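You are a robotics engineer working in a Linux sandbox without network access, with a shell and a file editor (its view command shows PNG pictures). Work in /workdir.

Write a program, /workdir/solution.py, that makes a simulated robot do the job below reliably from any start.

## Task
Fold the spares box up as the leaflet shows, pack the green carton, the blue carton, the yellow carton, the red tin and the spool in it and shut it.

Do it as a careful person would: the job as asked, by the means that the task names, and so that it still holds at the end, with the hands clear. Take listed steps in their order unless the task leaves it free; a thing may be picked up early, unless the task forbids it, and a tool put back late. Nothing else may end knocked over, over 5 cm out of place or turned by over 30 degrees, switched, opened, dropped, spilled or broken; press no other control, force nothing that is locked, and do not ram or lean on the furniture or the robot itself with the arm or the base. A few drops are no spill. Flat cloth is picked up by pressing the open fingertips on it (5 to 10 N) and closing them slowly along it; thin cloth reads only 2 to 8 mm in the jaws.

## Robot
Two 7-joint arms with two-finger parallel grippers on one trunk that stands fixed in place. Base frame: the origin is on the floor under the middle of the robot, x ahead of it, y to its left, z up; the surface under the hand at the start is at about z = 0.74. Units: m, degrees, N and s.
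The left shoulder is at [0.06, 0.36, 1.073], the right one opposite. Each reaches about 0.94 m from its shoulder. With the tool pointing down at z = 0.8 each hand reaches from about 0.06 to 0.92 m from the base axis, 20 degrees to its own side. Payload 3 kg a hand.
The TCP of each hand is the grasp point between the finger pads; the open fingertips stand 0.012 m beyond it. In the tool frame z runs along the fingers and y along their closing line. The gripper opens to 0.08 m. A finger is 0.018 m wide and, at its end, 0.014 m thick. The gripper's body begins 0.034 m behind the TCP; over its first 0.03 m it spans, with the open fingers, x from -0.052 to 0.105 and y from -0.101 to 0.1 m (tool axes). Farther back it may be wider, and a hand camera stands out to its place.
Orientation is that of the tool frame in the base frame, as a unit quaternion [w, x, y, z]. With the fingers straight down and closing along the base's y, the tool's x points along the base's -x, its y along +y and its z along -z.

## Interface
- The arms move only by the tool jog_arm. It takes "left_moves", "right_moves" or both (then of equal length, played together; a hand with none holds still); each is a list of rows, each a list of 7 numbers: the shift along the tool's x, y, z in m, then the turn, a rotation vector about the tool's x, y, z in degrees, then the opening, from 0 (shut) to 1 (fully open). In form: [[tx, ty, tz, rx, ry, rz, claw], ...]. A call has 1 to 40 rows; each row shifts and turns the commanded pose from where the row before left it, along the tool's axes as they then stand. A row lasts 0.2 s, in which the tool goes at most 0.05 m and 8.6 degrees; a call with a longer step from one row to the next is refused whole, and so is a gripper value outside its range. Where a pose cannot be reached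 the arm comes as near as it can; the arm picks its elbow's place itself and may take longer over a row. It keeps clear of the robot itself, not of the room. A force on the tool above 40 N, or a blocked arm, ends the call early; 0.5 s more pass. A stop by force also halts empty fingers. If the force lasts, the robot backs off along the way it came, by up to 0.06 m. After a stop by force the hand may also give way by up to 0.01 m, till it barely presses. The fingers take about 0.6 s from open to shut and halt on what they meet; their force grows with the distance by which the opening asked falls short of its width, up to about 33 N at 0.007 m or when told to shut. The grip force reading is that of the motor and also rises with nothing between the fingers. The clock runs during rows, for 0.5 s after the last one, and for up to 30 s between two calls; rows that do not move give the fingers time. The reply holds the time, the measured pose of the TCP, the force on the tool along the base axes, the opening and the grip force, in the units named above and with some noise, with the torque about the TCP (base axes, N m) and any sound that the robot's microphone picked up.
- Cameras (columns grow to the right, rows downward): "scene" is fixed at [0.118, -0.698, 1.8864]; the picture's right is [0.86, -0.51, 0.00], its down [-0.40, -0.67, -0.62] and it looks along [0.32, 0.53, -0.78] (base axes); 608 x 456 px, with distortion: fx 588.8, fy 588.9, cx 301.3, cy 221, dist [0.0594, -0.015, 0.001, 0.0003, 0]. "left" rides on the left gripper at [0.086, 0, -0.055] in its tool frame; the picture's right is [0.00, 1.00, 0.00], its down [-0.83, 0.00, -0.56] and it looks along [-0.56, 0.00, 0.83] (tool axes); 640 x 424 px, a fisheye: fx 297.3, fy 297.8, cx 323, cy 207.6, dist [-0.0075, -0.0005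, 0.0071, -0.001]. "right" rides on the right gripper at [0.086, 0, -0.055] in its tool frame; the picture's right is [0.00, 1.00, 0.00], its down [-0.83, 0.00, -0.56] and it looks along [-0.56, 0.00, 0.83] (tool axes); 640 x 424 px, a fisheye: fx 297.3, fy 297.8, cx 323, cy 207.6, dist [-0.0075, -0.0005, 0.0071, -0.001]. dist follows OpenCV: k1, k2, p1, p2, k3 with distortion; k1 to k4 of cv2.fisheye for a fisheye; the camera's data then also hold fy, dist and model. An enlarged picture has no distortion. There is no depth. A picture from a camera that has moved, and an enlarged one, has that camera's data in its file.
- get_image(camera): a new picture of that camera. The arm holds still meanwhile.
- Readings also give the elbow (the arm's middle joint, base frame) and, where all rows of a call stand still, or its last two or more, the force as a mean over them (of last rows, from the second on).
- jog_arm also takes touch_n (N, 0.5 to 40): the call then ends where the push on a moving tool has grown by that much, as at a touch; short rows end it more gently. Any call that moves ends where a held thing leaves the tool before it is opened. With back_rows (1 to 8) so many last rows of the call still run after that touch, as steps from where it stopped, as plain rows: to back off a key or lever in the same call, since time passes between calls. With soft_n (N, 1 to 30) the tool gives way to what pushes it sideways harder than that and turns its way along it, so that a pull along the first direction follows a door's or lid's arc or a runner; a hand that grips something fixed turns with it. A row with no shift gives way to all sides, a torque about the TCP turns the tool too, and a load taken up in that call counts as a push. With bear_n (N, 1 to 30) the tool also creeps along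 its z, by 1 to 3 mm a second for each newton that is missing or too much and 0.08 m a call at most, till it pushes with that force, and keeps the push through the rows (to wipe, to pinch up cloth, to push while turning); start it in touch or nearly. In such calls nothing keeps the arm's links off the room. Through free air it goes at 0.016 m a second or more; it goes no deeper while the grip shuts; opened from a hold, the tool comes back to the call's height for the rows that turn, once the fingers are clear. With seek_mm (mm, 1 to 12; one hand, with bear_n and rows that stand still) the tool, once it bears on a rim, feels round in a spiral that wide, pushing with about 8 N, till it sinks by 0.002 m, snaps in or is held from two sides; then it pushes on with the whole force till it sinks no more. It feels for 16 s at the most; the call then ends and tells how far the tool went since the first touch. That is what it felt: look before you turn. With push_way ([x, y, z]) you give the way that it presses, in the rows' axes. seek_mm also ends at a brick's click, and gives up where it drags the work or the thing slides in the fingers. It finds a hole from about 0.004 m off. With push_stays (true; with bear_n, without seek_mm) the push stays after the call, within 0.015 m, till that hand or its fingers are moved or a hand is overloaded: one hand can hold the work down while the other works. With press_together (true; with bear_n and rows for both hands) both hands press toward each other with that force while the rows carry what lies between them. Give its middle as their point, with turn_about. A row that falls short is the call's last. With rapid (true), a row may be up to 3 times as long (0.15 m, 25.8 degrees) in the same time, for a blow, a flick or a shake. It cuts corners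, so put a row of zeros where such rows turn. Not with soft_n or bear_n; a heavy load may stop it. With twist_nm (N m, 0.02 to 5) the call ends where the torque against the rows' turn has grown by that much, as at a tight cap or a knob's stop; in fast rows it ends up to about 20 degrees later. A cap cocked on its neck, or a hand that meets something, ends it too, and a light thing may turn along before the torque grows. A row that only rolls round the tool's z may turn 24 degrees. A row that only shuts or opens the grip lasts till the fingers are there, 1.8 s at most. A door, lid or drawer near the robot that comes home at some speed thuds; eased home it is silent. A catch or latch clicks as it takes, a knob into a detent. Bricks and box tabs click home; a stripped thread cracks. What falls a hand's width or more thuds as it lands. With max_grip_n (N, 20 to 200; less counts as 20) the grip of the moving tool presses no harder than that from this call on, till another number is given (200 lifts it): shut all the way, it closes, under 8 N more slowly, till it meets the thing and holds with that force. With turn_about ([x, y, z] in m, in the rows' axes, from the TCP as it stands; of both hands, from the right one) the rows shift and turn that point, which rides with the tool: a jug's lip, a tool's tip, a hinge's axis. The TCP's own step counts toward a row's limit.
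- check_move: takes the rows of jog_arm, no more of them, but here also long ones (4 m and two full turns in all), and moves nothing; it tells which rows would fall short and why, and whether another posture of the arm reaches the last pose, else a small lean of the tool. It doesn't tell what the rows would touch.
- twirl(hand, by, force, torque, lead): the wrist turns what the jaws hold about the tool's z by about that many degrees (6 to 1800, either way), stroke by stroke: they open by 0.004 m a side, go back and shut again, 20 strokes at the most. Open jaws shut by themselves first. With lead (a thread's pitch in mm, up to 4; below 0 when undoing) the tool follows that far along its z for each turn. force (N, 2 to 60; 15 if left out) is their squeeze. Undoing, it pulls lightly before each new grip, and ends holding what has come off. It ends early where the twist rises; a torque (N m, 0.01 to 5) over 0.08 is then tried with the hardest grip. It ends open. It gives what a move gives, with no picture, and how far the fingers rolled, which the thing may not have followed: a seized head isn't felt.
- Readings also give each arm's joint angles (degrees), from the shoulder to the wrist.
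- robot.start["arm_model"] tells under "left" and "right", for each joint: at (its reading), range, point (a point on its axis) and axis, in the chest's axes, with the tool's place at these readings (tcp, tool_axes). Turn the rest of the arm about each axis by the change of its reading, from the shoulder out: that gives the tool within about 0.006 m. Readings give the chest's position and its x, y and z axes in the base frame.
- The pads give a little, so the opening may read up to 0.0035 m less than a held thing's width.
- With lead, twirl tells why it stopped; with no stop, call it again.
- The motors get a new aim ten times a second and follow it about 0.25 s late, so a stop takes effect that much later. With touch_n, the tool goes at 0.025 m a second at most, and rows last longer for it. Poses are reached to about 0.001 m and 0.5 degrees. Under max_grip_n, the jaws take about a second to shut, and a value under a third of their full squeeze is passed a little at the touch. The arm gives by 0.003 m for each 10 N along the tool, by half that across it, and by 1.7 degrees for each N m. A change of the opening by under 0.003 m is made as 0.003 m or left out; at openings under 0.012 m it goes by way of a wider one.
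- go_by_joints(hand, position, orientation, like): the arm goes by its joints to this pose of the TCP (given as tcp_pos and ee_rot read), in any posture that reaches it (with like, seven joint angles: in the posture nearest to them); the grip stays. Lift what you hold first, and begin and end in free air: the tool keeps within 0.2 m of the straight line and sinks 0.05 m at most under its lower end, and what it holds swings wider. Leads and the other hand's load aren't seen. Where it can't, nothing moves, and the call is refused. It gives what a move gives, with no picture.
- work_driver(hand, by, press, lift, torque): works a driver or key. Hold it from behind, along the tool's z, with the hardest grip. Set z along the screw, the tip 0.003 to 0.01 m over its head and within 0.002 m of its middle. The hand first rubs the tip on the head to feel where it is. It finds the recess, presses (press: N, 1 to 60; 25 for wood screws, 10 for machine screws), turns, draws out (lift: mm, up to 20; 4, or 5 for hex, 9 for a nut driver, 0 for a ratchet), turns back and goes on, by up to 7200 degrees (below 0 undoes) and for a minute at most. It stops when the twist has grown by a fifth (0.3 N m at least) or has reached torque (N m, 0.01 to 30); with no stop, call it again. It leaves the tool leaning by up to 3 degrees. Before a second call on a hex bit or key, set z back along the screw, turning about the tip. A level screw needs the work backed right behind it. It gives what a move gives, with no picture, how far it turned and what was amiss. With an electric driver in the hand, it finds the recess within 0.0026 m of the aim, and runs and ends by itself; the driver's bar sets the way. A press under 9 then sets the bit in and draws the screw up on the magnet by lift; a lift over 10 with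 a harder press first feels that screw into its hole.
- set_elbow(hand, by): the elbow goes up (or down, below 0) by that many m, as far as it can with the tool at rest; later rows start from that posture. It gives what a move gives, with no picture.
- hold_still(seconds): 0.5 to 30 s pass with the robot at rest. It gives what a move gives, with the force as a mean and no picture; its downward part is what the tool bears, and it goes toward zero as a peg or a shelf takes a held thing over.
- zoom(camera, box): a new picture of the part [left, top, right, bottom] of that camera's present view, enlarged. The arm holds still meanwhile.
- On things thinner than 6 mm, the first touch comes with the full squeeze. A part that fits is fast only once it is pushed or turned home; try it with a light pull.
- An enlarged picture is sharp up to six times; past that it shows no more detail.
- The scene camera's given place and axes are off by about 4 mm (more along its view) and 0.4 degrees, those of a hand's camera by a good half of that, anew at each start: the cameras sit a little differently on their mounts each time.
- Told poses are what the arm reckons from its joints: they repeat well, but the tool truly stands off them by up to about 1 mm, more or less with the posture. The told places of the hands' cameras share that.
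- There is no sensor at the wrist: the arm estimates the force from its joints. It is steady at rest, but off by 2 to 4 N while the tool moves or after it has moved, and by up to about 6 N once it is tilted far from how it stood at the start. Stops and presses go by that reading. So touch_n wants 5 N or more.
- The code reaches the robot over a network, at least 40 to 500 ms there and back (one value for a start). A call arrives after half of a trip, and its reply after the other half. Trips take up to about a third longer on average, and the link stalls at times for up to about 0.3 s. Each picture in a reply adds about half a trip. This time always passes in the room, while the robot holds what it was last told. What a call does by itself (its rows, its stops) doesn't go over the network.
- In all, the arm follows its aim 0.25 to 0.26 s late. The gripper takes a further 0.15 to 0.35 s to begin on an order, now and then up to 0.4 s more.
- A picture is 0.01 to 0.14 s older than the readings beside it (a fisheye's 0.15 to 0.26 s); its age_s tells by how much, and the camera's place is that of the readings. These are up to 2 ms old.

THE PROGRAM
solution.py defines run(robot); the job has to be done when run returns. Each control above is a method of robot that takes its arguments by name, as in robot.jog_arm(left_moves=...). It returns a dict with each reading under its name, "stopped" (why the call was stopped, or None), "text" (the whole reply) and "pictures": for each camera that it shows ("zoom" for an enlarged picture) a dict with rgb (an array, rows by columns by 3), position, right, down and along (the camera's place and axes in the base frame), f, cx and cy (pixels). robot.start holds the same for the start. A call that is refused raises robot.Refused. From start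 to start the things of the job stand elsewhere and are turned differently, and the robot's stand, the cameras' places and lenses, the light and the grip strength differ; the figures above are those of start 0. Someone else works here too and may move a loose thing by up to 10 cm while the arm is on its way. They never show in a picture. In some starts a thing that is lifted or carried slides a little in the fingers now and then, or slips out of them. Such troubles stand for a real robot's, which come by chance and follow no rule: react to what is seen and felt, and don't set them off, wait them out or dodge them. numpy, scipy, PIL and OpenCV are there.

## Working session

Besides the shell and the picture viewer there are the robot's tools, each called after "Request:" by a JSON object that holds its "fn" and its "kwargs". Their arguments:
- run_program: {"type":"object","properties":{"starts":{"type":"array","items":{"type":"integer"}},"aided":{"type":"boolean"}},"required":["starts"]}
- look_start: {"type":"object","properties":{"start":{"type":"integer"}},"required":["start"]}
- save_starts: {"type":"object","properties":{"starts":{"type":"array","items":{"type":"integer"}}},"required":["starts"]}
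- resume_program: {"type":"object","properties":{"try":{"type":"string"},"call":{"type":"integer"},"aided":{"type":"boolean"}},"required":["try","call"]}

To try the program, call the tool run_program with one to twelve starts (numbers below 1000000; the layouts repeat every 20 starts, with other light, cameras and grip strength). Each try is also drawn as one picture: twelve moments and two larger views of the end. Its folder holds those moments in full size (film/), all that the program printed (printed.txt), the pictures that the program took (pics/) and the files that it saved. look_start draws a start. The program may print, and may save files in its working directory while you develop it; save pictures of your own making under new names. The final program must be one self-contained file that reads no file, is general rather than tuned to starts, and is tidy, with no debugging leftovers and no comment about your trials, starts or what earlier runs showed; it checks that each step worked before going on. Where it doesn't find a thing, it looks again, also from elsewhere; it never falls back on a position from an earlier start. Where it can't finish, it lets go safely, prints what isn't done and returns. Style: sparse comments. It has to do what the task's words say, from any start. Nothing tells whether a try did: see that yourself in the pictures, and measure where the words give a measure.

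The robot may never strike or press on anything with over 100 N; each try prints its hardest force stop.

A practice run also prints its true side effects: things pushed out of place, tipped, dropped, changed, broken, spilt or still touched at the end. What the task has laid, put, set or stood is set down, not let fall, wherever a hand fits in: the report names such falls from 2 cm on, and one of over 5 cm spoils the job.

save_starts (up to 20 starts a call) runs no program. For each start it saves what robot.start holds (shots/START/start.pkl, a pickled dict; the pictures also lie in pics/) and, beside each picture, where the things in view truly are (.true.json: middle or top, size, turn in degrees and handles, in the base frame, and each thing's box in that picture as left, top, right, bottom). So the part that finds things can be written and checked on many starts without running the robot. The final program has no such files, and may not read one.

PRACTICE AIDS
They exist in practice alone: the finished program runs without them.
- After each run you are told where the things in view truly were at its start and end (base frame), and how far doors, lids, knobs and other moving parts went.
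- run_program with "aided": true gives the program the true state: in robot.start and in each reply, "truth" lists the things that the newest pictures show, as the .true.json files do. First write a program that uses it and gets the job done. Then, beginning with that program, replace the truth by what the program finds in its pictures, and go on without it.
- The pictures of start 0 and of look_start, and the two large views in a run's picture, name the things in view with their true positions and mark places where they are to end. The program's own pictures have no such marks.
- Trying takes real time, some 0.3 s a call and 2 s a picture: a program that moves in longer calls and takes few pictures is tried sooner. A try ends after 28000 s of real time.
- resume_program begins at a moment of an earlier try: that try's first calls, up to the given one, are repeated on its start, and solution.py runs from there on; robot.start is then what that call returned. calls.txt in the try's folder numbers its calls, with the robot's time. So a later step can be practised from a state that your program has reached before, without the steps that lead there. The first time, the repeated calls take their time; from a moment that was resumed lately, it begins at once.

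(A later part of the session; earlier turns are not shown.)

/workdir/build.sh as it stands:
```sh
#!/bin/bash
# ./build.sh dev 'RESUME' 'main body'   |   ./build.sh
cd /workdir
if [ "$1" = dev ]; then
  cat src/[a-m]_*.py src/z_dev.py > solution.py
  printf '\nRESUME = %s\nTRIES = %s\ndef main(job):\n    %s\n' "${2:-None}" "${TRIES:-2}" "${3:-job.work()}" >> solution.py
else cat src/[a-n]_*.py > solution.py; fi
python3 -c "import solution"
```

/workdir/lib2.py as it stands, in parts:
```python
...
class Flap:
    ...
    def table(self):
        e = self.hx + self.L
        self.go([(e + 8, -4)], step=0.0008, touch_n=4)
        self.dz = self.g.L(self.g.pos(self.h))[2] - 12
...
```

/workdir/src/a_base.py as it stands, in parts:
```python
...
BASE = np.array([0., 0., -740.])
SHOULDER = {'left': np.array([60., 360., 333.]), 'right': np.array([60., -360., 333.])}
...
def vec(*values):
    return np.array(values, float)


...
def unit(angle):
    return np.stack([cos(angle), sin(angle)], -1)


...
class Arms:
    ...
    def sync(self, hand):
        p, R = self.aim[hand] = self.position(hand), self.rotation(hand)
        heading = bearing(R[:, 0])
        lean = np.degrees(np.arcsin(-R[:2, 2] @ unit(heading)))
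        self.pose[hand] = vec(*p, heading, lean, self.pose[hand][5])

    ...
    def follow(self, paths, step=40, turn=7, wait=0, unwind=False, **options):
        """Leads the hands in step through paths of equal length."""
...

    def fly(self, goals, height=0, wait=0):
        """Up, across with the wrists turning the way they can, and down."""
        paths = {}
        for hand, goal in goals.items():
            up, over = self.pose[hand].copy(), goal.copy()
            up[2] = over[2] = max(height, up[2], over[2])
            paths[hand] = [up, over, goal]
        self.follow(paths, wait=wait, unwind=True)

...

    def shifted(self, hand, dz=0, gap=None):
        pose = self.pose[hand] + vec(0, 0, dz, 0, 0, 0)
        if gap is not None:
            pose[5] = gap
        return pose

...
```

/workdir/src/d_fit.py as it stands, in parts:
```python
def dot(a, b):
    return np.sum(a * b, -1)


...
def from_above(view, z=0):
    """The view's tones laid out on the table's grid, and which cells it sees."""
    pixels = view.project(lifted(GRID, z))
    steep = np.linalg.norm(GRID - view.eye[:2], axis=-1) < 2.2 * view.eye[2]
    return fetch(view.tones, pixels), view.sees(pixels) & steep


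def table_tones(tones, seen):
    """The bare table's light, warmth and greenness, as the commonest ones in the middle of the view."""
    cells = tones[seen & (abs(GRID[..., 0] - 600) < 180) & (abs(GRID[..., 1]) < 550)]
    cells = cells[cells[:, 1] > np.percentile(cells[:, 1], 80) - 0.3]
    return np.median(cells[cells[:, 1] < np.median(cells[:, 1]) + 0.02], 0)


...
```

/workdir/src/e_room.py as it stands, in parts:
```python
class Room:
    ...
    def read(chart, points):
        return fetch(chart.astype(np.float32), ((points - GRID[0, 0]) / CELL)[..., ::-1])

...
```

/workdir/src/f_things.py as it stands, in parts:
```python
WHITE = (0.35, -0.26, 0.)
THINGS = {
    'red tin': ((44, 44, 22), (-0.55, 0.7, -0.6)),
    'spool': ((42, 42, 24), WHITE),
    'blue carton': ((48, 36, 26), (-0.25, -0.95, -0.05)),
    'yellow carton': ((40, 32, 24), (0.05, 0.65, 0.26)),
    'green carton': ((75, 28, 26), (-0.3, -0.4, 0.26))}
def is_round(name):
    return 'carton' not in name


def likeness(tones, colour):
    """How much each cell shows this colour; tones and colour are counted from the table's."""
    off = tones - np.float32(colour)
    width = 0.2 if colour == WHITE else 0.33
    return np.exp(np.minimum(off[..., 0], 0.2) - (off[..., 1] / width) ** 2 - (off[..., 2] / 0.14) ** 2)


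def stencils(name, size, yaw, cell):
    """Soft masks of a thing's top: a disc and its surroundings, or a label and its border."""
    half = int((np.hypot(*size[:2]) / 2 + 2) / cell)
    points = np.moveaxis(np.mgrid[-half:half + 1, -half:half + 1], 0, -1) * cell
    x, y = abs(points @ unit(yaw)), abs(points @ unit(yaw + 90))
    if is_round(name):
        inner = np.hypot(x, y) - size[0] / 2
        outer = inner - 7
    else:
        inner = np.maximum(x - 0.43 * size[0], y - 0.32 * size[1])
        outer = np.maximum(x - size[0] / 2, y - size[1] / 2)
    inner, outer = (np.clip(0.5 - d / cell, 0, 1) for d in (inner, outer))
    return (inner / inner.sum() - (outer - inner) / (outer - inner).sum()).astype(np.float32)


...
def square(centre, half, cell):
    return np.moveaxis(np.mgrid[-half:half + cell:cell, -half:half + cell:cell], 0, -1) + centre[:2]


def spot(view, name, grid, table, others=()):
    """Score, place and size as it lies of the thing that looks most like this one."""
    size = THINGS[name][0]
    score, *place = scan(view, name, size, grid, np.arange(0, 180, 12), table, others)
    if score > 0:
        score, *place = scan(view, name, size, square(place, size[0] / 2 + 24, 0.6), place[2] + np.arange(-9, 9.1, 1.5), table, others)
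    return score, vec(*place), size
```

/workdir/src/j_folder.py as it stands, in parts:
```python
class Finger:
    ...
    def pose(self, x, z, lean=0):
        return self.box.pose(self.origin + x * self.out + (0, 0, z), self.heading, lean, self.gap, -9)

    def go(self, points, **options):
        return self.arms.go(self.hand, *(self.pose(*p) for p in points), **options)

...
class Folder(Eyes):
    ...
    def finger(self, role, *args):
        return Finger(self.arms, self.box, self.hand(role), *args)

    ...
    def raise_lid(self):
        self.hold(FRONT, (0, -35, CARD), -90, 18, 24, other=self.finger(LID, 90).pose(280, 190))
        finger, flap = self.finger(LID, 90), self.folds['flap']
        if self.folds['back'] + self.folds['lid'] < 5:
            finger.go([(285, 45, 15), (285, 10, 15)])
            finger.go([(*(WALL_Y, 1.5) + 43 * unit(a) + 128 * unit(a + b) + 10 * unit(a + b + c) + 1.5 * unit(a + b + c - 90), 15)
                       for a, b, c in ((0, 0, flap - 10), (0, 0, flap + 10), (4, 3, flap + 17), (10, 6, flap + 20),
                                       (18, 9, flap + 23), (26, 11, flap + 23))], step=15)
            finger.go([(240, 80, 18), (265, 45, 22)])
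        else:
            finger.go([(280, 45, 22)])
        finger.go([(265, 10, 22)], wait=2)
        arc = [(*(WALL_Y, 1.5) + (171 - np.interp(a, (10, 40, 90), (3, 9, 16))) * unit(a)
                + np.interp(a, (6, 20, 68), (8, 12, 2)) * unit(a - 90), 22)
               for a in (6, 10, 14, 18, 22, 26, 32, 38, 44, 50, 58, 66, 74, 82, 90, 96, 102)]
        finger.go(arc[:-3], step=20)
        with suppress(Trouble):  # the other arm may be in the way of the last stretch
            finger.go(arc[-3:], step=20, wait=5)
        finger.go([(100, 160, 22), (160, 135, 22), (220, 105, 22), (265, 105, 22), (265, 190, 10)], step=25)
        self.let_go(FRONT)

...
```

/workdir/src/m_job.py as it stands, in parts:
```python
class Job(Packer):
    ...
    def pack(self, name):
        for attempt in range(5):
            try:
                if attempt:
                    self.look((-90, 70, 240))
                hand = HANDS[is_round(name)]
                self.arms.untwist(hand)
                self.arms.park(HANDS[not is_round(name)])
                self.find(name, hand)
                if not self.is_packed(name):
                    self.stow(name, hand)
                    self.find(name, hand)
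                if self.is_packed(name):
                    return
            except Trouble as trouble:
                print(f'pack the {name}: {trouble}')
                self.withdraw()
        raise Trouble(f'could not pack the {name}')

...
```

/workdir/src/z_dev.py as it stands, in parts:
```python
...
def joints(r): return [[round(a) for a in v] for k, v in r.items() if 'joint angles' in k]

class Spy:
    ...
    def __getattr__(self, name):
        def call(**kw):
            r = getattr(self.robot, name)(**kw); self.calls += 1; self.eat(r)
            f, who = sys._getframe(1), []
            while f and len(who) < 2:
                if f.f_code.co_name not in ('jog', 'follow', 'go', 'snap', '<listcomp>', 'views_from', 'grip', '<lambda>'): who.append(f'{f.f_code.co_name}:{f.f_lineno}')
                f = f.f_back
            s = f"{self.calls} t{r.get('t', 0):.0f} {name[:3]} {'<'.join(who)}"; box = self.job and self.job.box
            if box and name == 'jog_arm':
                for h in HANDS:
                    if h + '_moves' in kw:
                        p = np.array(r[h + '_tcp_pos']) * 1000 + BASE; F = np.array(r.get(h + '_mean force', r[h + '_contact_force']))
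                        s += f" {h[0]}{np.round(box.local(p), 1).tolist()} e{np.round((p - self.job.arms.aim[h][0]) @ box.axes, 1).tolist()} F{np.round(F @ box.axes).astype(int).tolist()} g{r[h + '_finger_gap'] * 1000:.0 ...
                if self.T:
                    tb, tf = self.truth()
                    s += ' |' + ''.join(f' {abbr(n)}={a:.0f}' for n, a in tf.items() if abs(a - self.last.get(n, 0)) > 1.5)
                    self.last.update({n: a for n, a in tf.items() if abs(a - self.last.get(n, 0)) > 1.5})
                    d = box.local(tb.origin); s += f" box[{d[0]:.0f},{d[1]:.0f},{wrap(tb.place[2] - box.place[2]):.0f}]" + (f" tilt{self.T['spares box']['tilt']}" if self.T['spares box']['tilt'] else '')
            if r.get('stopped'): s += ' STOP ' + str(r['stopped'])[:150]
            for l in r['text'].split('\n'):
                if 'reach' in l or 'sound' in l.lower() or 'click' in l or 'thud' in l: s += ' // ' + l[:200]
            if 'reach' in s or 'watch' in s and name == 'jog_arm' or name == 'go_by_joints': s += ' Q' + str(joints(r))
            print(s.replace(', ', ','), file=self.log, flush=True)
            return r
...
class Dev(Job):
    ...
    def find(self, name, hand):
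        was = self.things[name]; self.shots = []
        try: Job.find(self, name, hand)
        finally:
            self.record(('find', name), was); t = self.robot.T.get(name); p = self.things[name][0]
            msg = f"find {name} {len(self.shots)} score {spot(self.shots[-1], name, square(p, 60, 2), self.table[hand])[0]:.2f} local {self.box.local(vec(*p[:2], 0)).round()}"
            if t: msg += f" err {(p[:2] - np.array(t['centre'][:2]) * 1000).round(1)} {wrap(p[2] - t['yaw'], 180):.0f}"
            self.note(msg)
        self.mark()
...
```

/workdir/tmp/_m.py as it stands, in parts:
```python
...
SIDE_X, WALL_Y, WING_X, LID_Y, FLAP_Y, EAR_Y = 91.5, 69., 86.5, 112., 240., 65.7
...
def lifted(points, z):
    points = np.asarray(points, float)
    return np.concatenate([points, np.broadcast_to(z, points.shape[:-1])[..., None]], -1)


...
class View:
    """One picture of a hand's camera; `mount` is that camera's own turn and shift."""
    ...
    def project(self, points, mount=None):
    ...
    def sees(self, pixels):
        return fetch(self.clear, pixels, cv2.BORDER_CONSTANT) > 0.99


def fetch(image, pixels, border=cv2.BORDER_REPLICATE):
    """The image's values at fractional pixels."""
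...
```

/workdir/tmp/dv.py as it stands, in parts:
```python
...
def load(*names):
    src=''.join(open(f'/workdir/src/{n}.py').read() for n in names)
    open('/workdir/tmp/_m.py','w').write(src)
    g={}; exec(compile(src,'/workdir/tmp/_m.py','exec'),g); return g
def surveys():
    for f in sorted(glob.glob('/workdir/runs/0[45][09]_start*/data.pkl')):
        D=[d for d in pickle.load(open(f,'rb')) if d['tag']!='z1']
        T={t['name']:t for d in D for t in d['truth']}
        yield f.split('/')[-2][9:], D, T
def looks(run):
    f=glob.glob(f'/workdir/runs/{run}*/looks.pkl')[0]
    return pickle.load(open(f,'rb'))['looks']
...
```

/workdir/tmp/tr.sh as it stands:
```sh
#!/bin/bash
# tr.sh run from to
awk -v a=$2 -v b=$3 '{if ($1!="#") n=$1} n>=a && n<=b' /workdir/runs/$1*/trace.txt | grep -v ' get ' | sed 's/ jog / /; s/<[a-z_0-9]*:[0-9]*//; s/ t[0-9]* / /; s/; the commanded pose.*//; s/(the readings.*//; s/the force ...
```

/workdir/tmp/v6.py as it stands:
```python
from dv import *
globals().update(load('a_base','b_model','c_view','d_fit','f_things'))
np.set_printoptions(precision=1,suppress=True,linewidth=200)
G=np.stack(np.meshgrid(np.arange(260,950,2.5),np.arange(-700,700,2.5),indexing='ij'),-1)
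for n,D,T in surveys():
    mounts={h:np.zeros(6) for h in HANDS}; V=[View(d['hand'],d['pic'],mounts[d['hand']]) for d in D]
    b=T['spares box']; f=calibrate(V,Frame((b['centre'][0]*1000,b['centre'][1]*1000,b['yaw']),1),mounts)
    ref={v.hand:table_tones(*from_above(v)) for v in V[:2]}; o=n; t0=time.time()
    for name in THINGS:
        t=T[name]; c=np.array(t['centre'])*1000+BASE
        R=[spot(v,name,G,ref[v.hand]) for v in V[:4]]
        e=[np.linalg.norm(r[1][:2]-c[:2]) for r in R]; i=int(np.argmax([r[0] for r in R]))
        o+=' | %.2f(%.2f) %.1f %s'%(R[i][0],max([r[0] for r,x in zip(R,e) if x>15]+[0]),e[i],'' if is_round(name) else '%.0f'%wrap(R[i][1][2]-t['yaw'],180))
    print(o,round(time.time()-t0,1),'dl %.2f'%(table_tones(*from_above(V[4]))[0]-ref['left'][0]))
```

View /workdir/tmp/s.png

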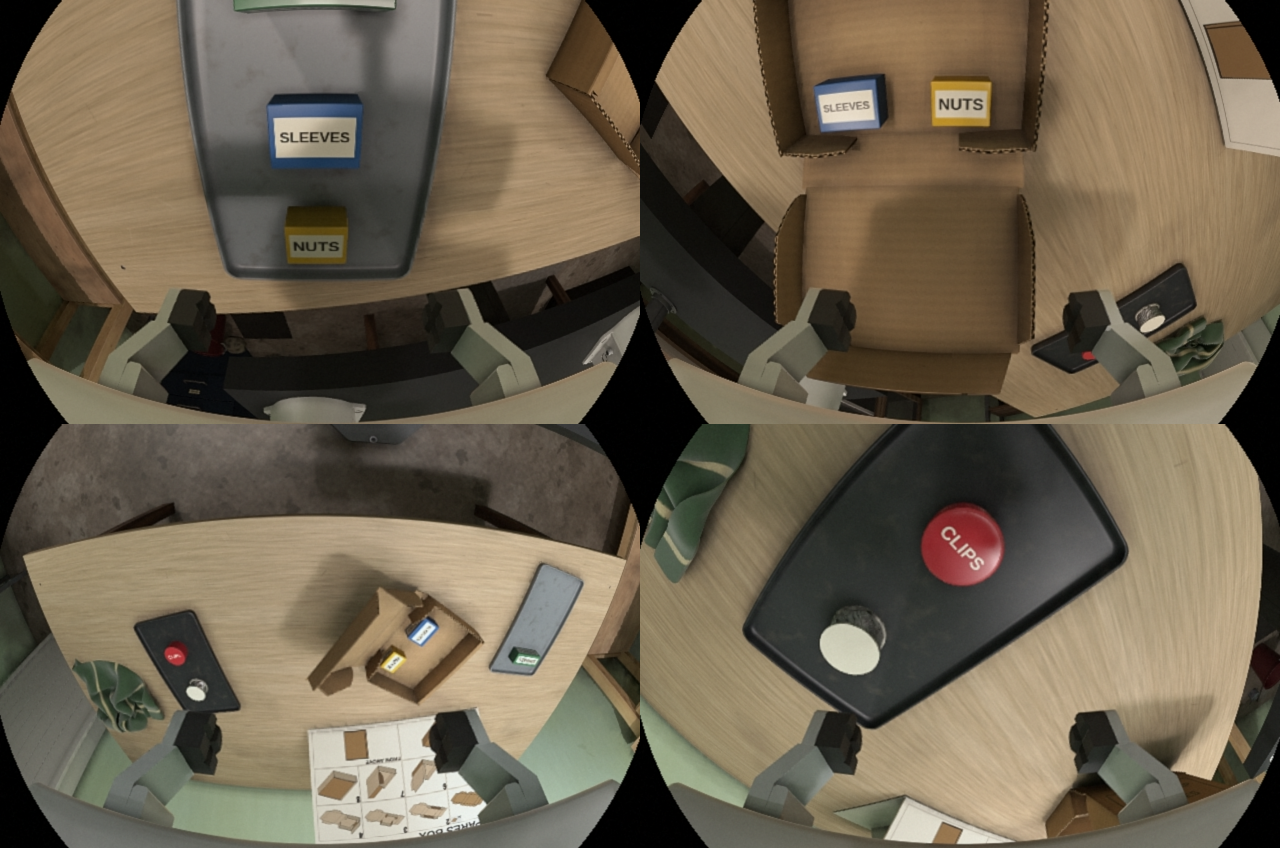

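```bash
cd /workdir/tmp && cat > v15.py <<'E'
from dv import *
globals().update(load('a_base','b_model','c_view','d_fit','f_things'))
np.set_printoptions(precision=2,suppress=True,linewidth=200)
def stats(v,t,name,table):
    c=np.array(t['centre'])*1000+BASE; size=THINGS[name][0]
    if is_round(name): p=c[:2]+unit(np.arange(0,360,10))*size[0]*0.42
    else:
        s=np.linspace(-.45,.45,10); p=np.vstack([c[:2]+np.outer(s*size[0],unit(t['yaw']))+k*0.42*size[1]*unit(t['yaw']+90) for k in (1,-1)])
    px=v.project(lifted(p,size[2]+4))
    if not v.sees(px).all() or np.linalg.norm(c[:2]-v.eye[:2])>1.5*v.eye[2]: return
    return np.median(fetch(v.tones,px)-table,0)
R={n:[] for n in THINGS}
for n,D,T in surveys():
    V=[View(d['hand'],d['pic'],np.zeros(6)) for d in D]; ref={v.hand:table_tones(*from_above(v)) for v in V[:2]}
    for name in THINGS:
        for v in V[:4]:
            s=stats(v,T[name],name,ref[v.hand])
            if s is not None: R[name].append(s)
for n,r in R.items(): print(n,len(r),np.percentile(r,[0,50,100],axis=0).T.tolist().__repr__()[:0],np.percentile(r,[0,50,100],axis=0).T.round(2).tolist())
for l in looks('077'):
    if l['tag'][0]=='find' and l['pics']:
        h,p=l['pics'][-1]; v=View(h,p,l['mounts'][h]); n=l['tag'][1]; print(n,stats(v,l['T'][n],n,l['table'][h]), l['table'][h])
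E
python3 v15.py
```

```text
red tin 29  [[-0.82, -0.61, -0.2], [0.21, 0.6, 0.72], [-0.67, -0.54, -0.33]]
spool 28  [[-0.02, 0.28, 0.47], [-0.27, -0.22, -0.2], [-0.03, -0.01, 0.01]]
blue carton 25  [[-0.68, -0.2, -0.01], [-0.96, -0.82, -0.41], [-0.08, -0.05, 0.01]]
yellow carton 26  [[-0.26, 0.02, 0.23], [-0.22, 0.33, 0.73], [-0.0, 0.15, 0.3]]
green carton 27  [[-0.53, -0.28, 0.32], [-0.43, -0.37, -0.34], [0.01, 0.16, 0.27]]
blue carton [-0.87 -1.13 -0.01] [5.13 0.41 0.04]
blue carton [-0.59 -1.03 -0.05] [5.13 0.41 0.04]
yellow carton [-0.25  0.98  0.4 ] [5.13 0.41 0.04]
yellow carton [-0.38  0.84  0.33] [5.13 0.41 0.04]
red tin [-0.7   0.63 -0.55] [5.2  0.31 0.05]
red tin [-0.67  0.43 -0.44] [5.2  0.31 0.05]
```

```bash
cd /workdir && python3 - <<'E'
p='src/f_things.py'; s=open(p).read()
a=s.index("def likeness("); b=s.index("def stencils(")
s=s[:a]+'''def likeness(tones, colour):
    """How much each cell shows this colour, paler or deeper; tones and colour are counted from the table's."""
    chroma, wanted = tones[..., 1:] - np.float32(WHITE[1:]), np.float32(colour[1:]) - np.float32(WHITE[1:])
    if colour != WHITE:
        chroma *= np.clip(np.linalg.norm(wanted) / (np.linalg.norm(chroma, axis=-1, keepdims=True) + 1e-6), 0.6, 1.5)
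    off = (chroma - wanted) / np.float32((0.2 if colour == WHITE else 0.33, 0.14))
    return np.exp(np.minimum(tones[..., 0] - colour[0], 0.2) - dot(off, off))


'''+s[b:]
s=s.replace("(-0.55, 0.7, -0.6)","(-0.6, 0.62, -0.56)")
open(p,'w').write(s)
E
cd tmp && python3 v6.py; cat > v16.py <<'E'
from dv import *
globals().update(load('a_base','b_model','c_view','d_fit','f_things'))
np.set_printoptions(precision=2,suppress=True,linewidth=200)
for l in looks(sys.argv[1]):
    if l['tag'][0]=='find' and l['pics']:
        h,p=l['pics'][-1]; v=View(h,p,l['mounts'][h]); o=l['tag'][1]
        for n in THINGS:
            c=np.array(l['T'][n]['centre'])*1000+BASE
            s,pl,_=spot(v,n,square(c,130,2),l['table'][h]); o+=f' | {n[:3]} {s:.2f} {np.linalg.norm(pl[:2]-c[:2]):.1f}'
        print(o)
E
python3 v16.py 077
```

```text
24 | 0.78(0.00) 1.4  | 0.54(0.41) 1.8  | 1.29(0.58) 1.1 0 | 1.03(0.10) 2.1 -1 | 1.21(0.24) 0.8 0 3.5 dl -0.12
21 | 0.76(0.00) 1.7  | 0.59(0.38) 1.7  | 1.24(0.00) 1.2 0 | 1.04(0.00) 0.9 0 | 1.15(0.25) 1.5 0 3.4 dl -0.22
22 | 0.84(0.00) 0.8  | 0.71(0.00) 1.0  | 1.19(0.41) 1.2 1 | 1.14(0.12) 2.2 -0 | 1.20(0.25) 0.9 1 3.4 dl -0.03
26 | 0.70(0.25) 1.3  | 0.61(0.34) 1.1  | 1.01(0.00) 2.3 0 | 0.99(0.07) 3.5 0 | 1.02(0.00) 1.2 0 3.4 dl -0.15
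29 | 0.64(0.00) 1.1  | 0.48(0.15) 0.9  | 0.96(0.13) 1.1 -0 | 0.51(0.17) 2.6 1 | 0.94(0.14) 0.8 -0 3.3 dl -0.09
30 | 0.73(0.00) 2.2  | 0.60(0.50) 1.6  | 1.39(0.00) 2.7 -0 | 1.21(0.28) 3.4 -0 | 1.06(0.00) 3.3 -0 3.1 dl 0.09
33 | 0.80(0.00) 2.0  | 0.56(0.00) 1.3  | 1.00(0.16) 1.5 0 | 0.87(0.08) 1.7 0 | 1.01(0.00) 0.4 0 3.2 dl 0.01
34 | 0.70(0.00) 0.4  | 0.53(0.34) 0.6  | 0.98(0.17) 1.6 0 | 0.81(0.19) 1.8 0 | 0.99(0.00) 1.2 0 3.3 dl -0.06
36 | 0.84(0.00) 1.9  | 0.69(0.00) 1.2  | 1.12(0.08) 0.2 -0 | 1.03(0.09) 0.7 -0 | 1.06(0.38) 0.3 -0 3.4 dl -0.03
37 | 0.75(0.00) 1.1  | 0.51(0.25) 1.9  | 1.30(0.20) 2.5 -0 | 1.08(0.16) 1.8 -0 | 1.06(0.21) 3.2 -0 3.3 dl 0.02
39 | 0.87(0.09) 1.9  | 0.68(0.42) 1.8  | 1.23(0.00) 0.7 0 | 0.93(0.00) 0.3 0 | 1.13(0.28) 1.5 0 3.4 dl -0.03
blue carton | red -0.00 183.8 | spo 0.00 183.8 | blu 0.73 0.6 | yel 0.29 0.4 | gre 0.18 52.5
blue carton | red -0.00 183.8 | spo 0.03 148.4 | blu 0.84 1.0 | yel 0.01 169.6 | gre 0.00 183.8
yellow carton | red -0.00 183.8 | spo 0.00 183.8 | blu 0.00 158.8 | yel 0.83 0.9 | gre 0.03 125.6
yellow carton | red 0.00 172.4 | spo 0.05 105.1 | blu 0.87 0.8 | yel 0.72 0.8 | gre 0.00 183.8
red tin | red 0.62 0.8 | spo 0.33 6.4 | blu 0.69 2.3 | yel 0.85 1.3 | gre 0.80 0.9
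red tin | red 0.60 0.3 | spo 0.50 0.6 | blu 0.00 183.8 | yel 0.00 183.8 | gre 0.00 183.8
```

```bash
cd /workdir && python3 - <<'E'
p='src/j_folder.py'; s=open(p).read()
a=s.index("        if self.folds['back'] + self.folds['lid'] < 5:"); b=s.index("        arc = [(*(WALL_Y, 1.5) + (171")
s=s[:a]+'''        if self.folds['back'] + self.folds['lid'] < 11:  # lifted by its flap, the lid stays high enough to get under
            lift = [(*(WALL_Y, 1.5) + 43 * unit(a) + 128 * unit(a + b) + 10 * unit(a + b + flap + c) + 1.5 * unit(a + b + flap + c - 90), 15)
                    for a, b, c in ((0, 0, -10), (0, 0, 10), (4, 3, 17), (10, 6, 20), (17, 11, 23), (24, 15, 23), (31, 21, 23))]
            finger.go([(285, 45, 15), (285, 10, 15)])
            finger.go(lift + lift[-2:2:-1], step=15)
        finger.go([(280, 50, 22), (275, 10, 22)], wait=2)
'''+s[b:]
open(p,'w').write(s)

p='src/a_base.py'; s=open(p).read()
a=s.index("    def fly(self"); b=s.index("    def shifted(")
s=s[:a]+'''    def cross(self, goals, height=0, wait=0):
        """Up, across with the wrists turning the way they can, and down."""
        paths = {}
        for hand, goal in goals.items():
            up, over = self.pose[hand].copy(), goal.copy()
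            up[2] = over[2] = max(height, up[2], over[2])
            paths[hand] = [up, over, goal]
        self.follow(paths, wait=wait, unwind=True)

    def park(self, hand):
        self.cross({hand: vec(420, 1.2 * SHOULDER[hand][1], 270, self.pose[hand][3], 0, self.pose[hand][5])})

    def untwist(self, hand, limit):
        """Gives an arm whose shoulder has wound up its plain posture back; tells whether it had to."""
        if abs(self.reply[hand + '_joint angles'][2]) < limit:
            return False
        self.park(hand)
        reply = self.reply
        with suppress(self.robot.Refused):
            self.reply = self.robot.go_by_joints(
                hand=hand, position=reply[hand + '_tcp_pos'], orientation=reply[hand + '_ee_rot'],
                like=[0, -35, 0, 155, 0, 55, reply[hand + '_joint angles'][6]])
        self.sync(hand)
        return True

    def fly(self, goals, height=0, wait=0):
        """Takes the hands to these poses, with the shoulders unwound."""
        self.cross(goals, height, wait)
        if any([self.untwist(hand, 72) for hand in goals]):
            self.cross(goals, height, wait)

'''+s[b:]
open(p,'w').write(s)
p='src/h_eyes.py'; s=open(p).read()
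s=s.replace("self.arms.untwist(hand)","self.arms.untwist(hand, 65)")
open(p,'w').write(s)
p='src/m_job.py'; s=open(p).read()
s=s.replace("self.arms.untwist(hand)","self.arms.untwist(hand, 45)")
open(p,'w').write(s)
p='src/z_dev.py'; s=open(p).read()
s=s.replace("""score {spot(self.shots[-1], name, square(p, 60, 2), self.table[hand])[0]:.2f} local""","""score {spot(self.shots[-1], name, square(p, 60, 2), self.table[hand])[0] if self.shots else 0:.2f} local""")
s=s.replace("'snap', '<listcomp>',","'snap', 'cross', 'fly', '<listcomp>',")
s=s.replace("if 'reach' in s or 'watch' in s and name == 'jog_arm' or name == 'go_by_joints': s += ' Q' + str(joints(r))","if 'reach' in s or name == 'go_by_joints': s += ' Q' + str(joints(r))\n            elif name == 'jog_arm' and max(abs(q[2]) for q in joints(r)) > 62: s += ' q3' + str([q[2] for q in joints(r)])")
open(p,'w').write(s)
E
python3 - <<'E'
import pickle
S=pickle.load(open('/workdir/runs/077_start46/looks.pkl','rb'))
print(list(S['states']))
E
./build.sh dev '("077_start46",417)' 'job.fold_lid(); [job.pack(n) for n in ACROSS]; job.shut()'
```

```text
[247, 271, 280, 290, 293, 322, 336, 366, 380, 383, 414, 417, 437, 453, 456, 468, 471, 483, 541, 567]
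```

Request:
{"fn": "resume_program", "kwargs": {"try": "077_start46", "call": 417, "aided": true}}

```text
start 46: the program ran to its end; ended at 1015 s after 132 calls; force stops 0; side effects: none; picture: runs/078_start46/film.png
truly, at the start (base frame, m): spares box middle [0.597, -0.031, 0.741], turned 148.0 degrees; green carton middle [0.631, 0.254, 0.757], turned -99.0 degrees; spares box inside top [0.596, -0.033, 0.743], turned 148.0 degrees; blue carton middle [0.553, 0.267, 0.757], turned -99.0 degrees; yellow carton middle [0.479, 0.279, 0.756], turned -99.0 degrees; red tin middle [0.619, -0.475, 0.755], turned 101.0 degrees; spool middle [0.717, -0.455, 0.756], turned 101.0 degrees; spares box right front ear middle [0.551, 0.107, 0.741], turned to -0.0 degrees (shut 90.0, open 0.0); grey spares tray middle [0.557, 0.266, 0.747], turned -99.0 degrees; spares box inner wall middle [0.672, 0.088, 0.741], turned to -0.0 degrees (shut 90.0, open 0.0); spares box wall top middle [0.659, 0.067, 0.741], turned to -0.0 degrees (shut 90.0, open 0.0); spares box front wall middle [0.645, 0.046, 0.741], turned to -0.0 degrees (shut 90.0, open 0.0); spares box left lid wing middle [0.59, -0.238, 0.741], turned to 0.0 degrees (shut 90.0, open 0.0); spares box right side middle [0.501, 0.029, 0.741], turned to 0.0 degrees (shut 90.0, open 0.0); spares box left back ear middle [0.646, -0.167, 0.741], turned to 0.0 degrees (shut 90.0, open 0.0); black spares tray middle [0.668, -0.465, 0.747], turned 101.0 degrees
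truly, at the end (base frame, m): spares box inside top [0.614, -0.005, 0.743], turned 148.0 degrees; spares box wall top middle [0.65, 0.052, 0.785], turned to 90.0 degrees (shut 90.0, open 0.0); spares box lid middle [0.611, -0.009, 0.781], turned to 95.5 degrees (shut 90.0, open 0.0); spares box inner wall middle [0.648, 0.049, 0.763], turned to 89.1 degrees (shut 90.0, open 0.0); spares box front wall middle [0.652, 0.055, 0.763], turned to 89.3 degrees (shut 90.0, open 0.0); spares box lid flap middle [0.645, 0.045, 0.761], turned to 83.8 degrees (shut 90.0, open 0.0); spares box right lid wing middle [0.538, 0.039, 0.765], turned to 87.5 degrees (shut 90.0, open 0.0); spares box left side middle [0.692, -0.052, 0.763], turned to 89.7 degrees (shut 90.0, open 0.0); spares box right side middle [0.537, 0.046, 0.763], turned to 89.7 degrees (shut 90.0, open 0.0); spares box back wall middle [0.577, -0.063, 0.763], turned to 87.2 degrees (shut 90.0, open 0.0); spares box leaflet middle [0.922, 0.0, 0.873], turned -83.0 degrees; grey spares tray middle [0.557, 0.266, 0.747], turned -99.0 degrees; black spares tray middle [0.668, -0.465, 0.747], turned 101.0 degrees
truly, parts that move: spares box right front ear turns from 90 (shut) to 0 (open) degrees: -0 at the start, -0 to 89.9 on the way, 89.5 at the end; spares box inner wall turns from 90 (shut) to 0 (open) degrees: -0 at the start, -0 to 109.5 on the way, 89.1 at the end; spares box wall top turns from 90 (shut) to 0 (open) degrees: -0 at the start, -0 to 90 on the way, 90 at the end; spares box front wall turns from 90 (shut) to 0 (open) degrees: -0 at the start, -0 to 90 on the way, 89.3 at the end; spares box left lid wing turns from 90 (shut) to 0 (open) degrees: 0 at the start, 0 to 166.8 on the way, 87.5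 at the end; spares box right side turns from 90 (shut) to 0 (open) degrees: 0 at the start, 0 to 89.7 on the way, 89.7 at the end; spares box left back ear turns from 90 (shut) to 0 (open) degrees: 0 at the start, 0 to 90 on the way, 89.4 at the end; spares box left front ear turns from 90 (shut) to 0 (open) degrees: 84.4 at the start, 84.4 to 89.9 on the way, 89.5 at the end
DONE 549
```

```bash
cd /workdir && tmp/tr.sh 078_start46 424 437 170; grep '#' runs/078_start46/trace.txt | tr -s ' ' | tr '\n' ';' | cut -c1-3500; echo; grep -E "set_down|go_ " runs/078_start46/trace.txt | sed 's/<[a-z_0-9]*:[0-9]*//' | cut -c1-130; tmp/tr.sh 078_start46 522 550 200
```

```text
424 watch:835 l[0.3,-34.2,252.1] e[0.3,0.8,0.1] F[0,0,0] g79 r[1.0,215.3,251.2] e[1.0,0.3,-0.8] F[0,-1,1] g80 | box[0,-1,-0]
   # look 2 fit 0.49  err [-0.2 -0.5  0. ] []
   # raise the back wall
427 hold:990 l[0.8,-29.7,91.7] e[0.8,0.5,-0.5] F[-1,-1,0] g79 r[1.1,289.2,202.6] e[1.1,0.2,-0.4] F[-1,0,-1] g80 | box[0,-1,-0]
428 hold:991 l[0.5,-29.5,21.0] e[0.5,0.7,-0.2] F[-1,-2,2] g79 | box[0,-1,-0]
429 hold:993 l[0.6,-29.8,17.4] e[0.6,0.3,1.2] F[-1,-1,4] g79 | box[0,-1,-0]
430 press:188 l[0.5,-29.7,17.0] e[0.5,0.4,0.8] F[7,-1,21] g79 | box[0,-1,-0]
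431 confirm:883 r[0.5,289.4,202.7] e[0.5,0.4,-0.3] F[0,0,-1] g80 | box[0,-1,-0]
   # confirm 0.38 [ 1.2 -1.1  0. ]
433 raise_lid:1176 r[0.4,297.8,20.0] e[0.4,1.0,-0.3] F[0,2,0] g80 | box[-1,-1,-0]
434 raise_lid:1177 r[0.5,249.3,64.7] e[0.5,0.8,0.3] F[0,2,0] g80 | lid=8 fla=55 box[-1,-1,-0]
435 raise_lid:1178 r[0.1,288.2,18.6] e[0.1,0.4,-0.2] F[1,3,0] g80 | lid=6 fla=52 box[-1,-0,-0]
436 raise_lid:1182 r[0.6,106.6,164.3] e[0.6,1.0,-0.3] F[-1,2,0] g80 | bac=58 lid=31 box[-2,-1,-0]
437 raise_lid:1184 r[0.6,52.2,162.0] e[0.6,0.7,-0.3] F[0,2,1] g80 | bac=80 lid=29 box[-2,-1,-0]
 # look 2 fit 0.52 err [ 0.6 -1.1 0.1] []; # look 2 fit 0.50 err [-0.2 -1.1 0.1] []; # look 2 fit 0.49 err [-0.2 -0.5 0. ] []; # raise the back wall; # confirm 0.38 [ 1.2 -1.1 0. ]; # look 2 fit 0.57 bac=31 lid=17 err [ 0.5 -1.1 0.2] []; # find blue carton 1 score 0.80 local [ 193. -199. 0.] err [-0.6 0.6] 0; # confirm 0.50 [-0.2 0.4 0. ]; # find blue carton 1 score 0.84 local [38. 38. 0.] err [ 0.2 -1. ] 0; # find yellow carton 1 score 0.86 local [ 262. -170. 0.] err [-0.8 0.3] -2; # confirm 0.48 [-0.1 0.4 0. ]; # find yellow carton 1 score 0.75 local [-43. 38. 0.] err [ 0.7 -0.8] 1; # find red tin 1 score 0.53 local [-255. 398. 0.] err [ 0.2 -0.7] 79; # confirm 0.37 [-2. -0.1 0. ]; # find red tin 1 score 0.42 local [ 38. -29. 0.] err [ 0.8 -0.4] 80; # find spool 1 score 0.31 local [-328. 328. 0.] err [0.5 0.3] 79; # confirm 0.47 [-1.4 -0.4 0. ]; # find spool 1 score 0.75 local [-43. -30. 0.] err [-0.1 0.4] 80; # find green carton 1 score 0.64 local [ 117. -229. 0.] err [ 1.5 -0.7] 0; # confirm 0.52 [2.7 0.3 0. ]; # find green carton 1 score 0.74 local [-5. 4. 0.] err [ 0.9 -0.6] 0; # look 2 fit 0.55 nbe=87 err [-0.4 -0.8 -0.2] []; # shut the lid; # confirm 0.32 [0.8 0.4 0. ]; # confirm 0.26 [0.6 1.9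 0. ]; # look 2 fit 0.65 err [-0. -1.7 -0.5] [];

442 t810 go_ untwist:163 Q[[-7,48,39,100,-15,43,-88],[2,-28,-14,156,-8,52,-63]]
456 t836 jog set_down:1314 l[37.9,37.2,21.4] e[-0.1,0.2,0.9] F[-1,-1,3] g48 | box[0,-1,-0]
457 t838 jog set_down:1317 l[38.2,37.2,20.5] e[0.2,0.2,0.0] F[-1,0,3] g52 | box[1,-1,-0]
458 t839 jog set_down:1318 l[38.0,36.8,65.3] e[0.0,-0.2,-0.2] F[0,-1,0] g52 | box[1,-1,-0]
471 t862 jog set_down:1314 l[-42.1,38.8,22.2] e[-0.1,-0.2,1.7] F[-2,-3,3] g40 | box[1,-1,-0] STOP stopped in row 2 (left hand): th
472 t863 jog set_down:1317 l[-42.0,38.7,22.1] e[0.1,-0.1,-0.1] F[-2,-2,2] g44 | box[1,-1,-0]
473 t864 jog set_down:1318 l[-41.6,38.4,66.9] e[0.5,-0.4,-0.3] F[-1,0,0] g44 | box[1,-1,-0]
486 t893 jog set_down:1314 r[38.4,-28.3,21.3] e[-0.6,-0.3,0.8] F[0,0,3] g43 | box[1,-1,-0]
487 t894 jog set_down:1317 r[38.9,-27.3,19.2] e[-0.1,0.7,-1.3] F[-1,0,2] g47 | box[1,-1,-0]
488 t896 jog set_down:1318 r[38.7,-27.7,64.3] e[-0.3,0.3,-1.2] F[1,-1,0] g47 | box[1,-1,-0]
501 t923 jog set_down:1314 r[-42.1,-29.5,21.4] e[-0.1,-0.5,0.9] F[0,1,1] g41 | box[1,-1,-0] STOP stopped in row 2 (right hand): th
502 t924 jog set_down:1317 r[-42.1,-29.5,21.3] e[0.0,0.0,-0.1] F[0,1,1] g46 | box[-2,-1,-0]
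503 t925 jog set_down:1318 r[-42.0,-29.0,65.9] e[0.0,0.5,-0.5] F[1,-1,0] g46 | box[-2,-1,-0]
516 t951 jog set_down:1314 l[-4.7,4.3,22.1] e[-0.7,-0.2,1.6] F[0,-2,2] g28 | box[-2,-1,-0] STOP stopped in row 2 (left hand): the 
517 t952 jog set_down:1317 l[-4.8,4.3,22.0] e[-0.1,0.1,-0.1] F[0,-1,2] g32 | box[-2,-1,-0]
518 t954 jog set_down:1318 l[-4.1,3.8,67.0] e[0.6,-0.4,-0.1] F[-2,-2,1] g32 | box[-2,-1,-0]
546 t1010 go_ untwist:163 Q[[15,-30,-27,155,-17,54,-120],[62,25,-30,119,50,26,-65]]
   # look 2 fit 0.55 nbe=87 err [-0.4 -0.8 -0.2] []
   # shut the lid
524 hold:990 l[-0.2,-67.8,135.5] e[-0.2,0.3,-0.3] F[0,-1,1] g80 r[-0.4,259.9,212.2] e[-0.4,0.9,-0.8] F[0,-2,2] g80 | box[0,-1,0]
525 hold:991 l[-0.3,-67.5,64.6] e[-0.3,0.6,-0.2] F[1,-1,2] g80 | box[0,-1,0]
526 hold:993 l[-0.4,-67.6,61.2] e[-0.4,0.5,1.4] F[1,-1,5] g80 | box[0,-1,0]
527 press:188 l[-0.5,-67.6,60.7] e[-0.5,0.5,0.9] F[8,0,22] g80 | box[0,-1,0]
528 confirm:883 r[0.2,259.5,213.1] e[0.2,0.5,0.1] F[0,-2,1] g80 | box[0,-1,0]
   # confirm 0.32 [0.8 0.4 0. ]
530 shut_lid:1201 r[0.0,217.6,109.2] e[0.0,0.5,-0.5] F[1,1,0] g80 | box[0,-1,0]
531 shut_lid:1204 r[-0.5,30.8,107.9] e[-0.5,1.6,0.1] F[1,3,3] g80 | top=90 inn=89 bac=91 lid=42 fbe=90 box[0,-1,0]
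532 release:196 l[-0.1,-67.7,70.6] e[0.4,-0.1,-10.1] F[1,0,-1] g80 | box[0,-1,0]
533 shut_lid:1206 l[-0.5,-133.0,119.2] e[-0.5,-0.5,0.0] F[1,1,0] g80 | nbe=90 box[0,-1,0]
534 shut_lid:1207 r[-0.7,27.6,79.2] e[-0.7,0.6,-0.6] F[0,1,3] g80 | lid=64 box[0,-1,0]
535 confirm:883 l[-0.6,-132.8,120.0] e[-0.6,-0.2,0.8] F[1,0,0] g80 | box[0,-1,0]
   # confirm 0.26 [0.6 1.9 0. ]
537 shut_lid:1211 l[-0.5,-102.8,80.1] e[-0.5,-0.2,0.5] F[0,-2,2] g80 | box[1,1,0]
538 shut_lid:1212 l[0.1,-69.8,59.6] e[0.1,-1.8,-1.0] F[-2,-6,-1] g80 | lid=62 fla=89 box[1,1,0] q3[67,-39]
539 shut_lid:1213 r[-0.2,28.9,60.3] e[-0.8,-0.1,2.5] F[0,2,4] g80 | bac=87 lid=93 fla=86 box[-0,1,0] q3[67,-19]
540 shut_lid:1214 l[0.3,-73.4,61.3] e[0.3,0.2,0.7] F[0,0,1] g80 | box[-0,1,0] q3[67,-19]
541 shut_lid:1215 l[-0.5,-179.9,132.7] e[-0.5,0.6,1.1] F[0,0,0] g80 | nw=87 box[-0,1,0] q3[72,-19]
542 shut_lid:1216 r[-0.1,28.6,58.2] e[-0.7,-0.4,6.4] F[1,4,13] g80 | lid=95 fla=84 fw=88 box[-0,1,0] q3[72,-18]
543 shut_lid:1217 r[-0.2,30.2,71.3] e[-0.8,1.2,-0.5] F[0,2,-1] g80 | box[1,1,0] q3[72,-20]
544 shut_lid:1219 r[0.3,29.7,170.9] e[-0.2,0.8,-0.9] F[1,2,0] g80 | box[1,1,0] q3[72,-30]
545 park:154 l[395.8,-263.9,272.6] e[-1.4,-1.1,2.6] F[-1,-2,1] g80 | box[1,1,0] q3[115,-30]
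546 go_ untwist:163 Q[[15,-30,-27,155,-17,54,-120],[62,25,-30,119,50,26,-65]]
547 watch:835 l[-0.8,-56.5,254.0] e[-0.8,-1.5,2.0] F[0,-1,1] g80 r[0.2,195.6,251.5] e[0.2,0.6,-0.5] F[0,-1,0] g80 | box[1,1,0]
   # look 2 fit 0.65  err [-0.  -1.7 -0.5] []
```

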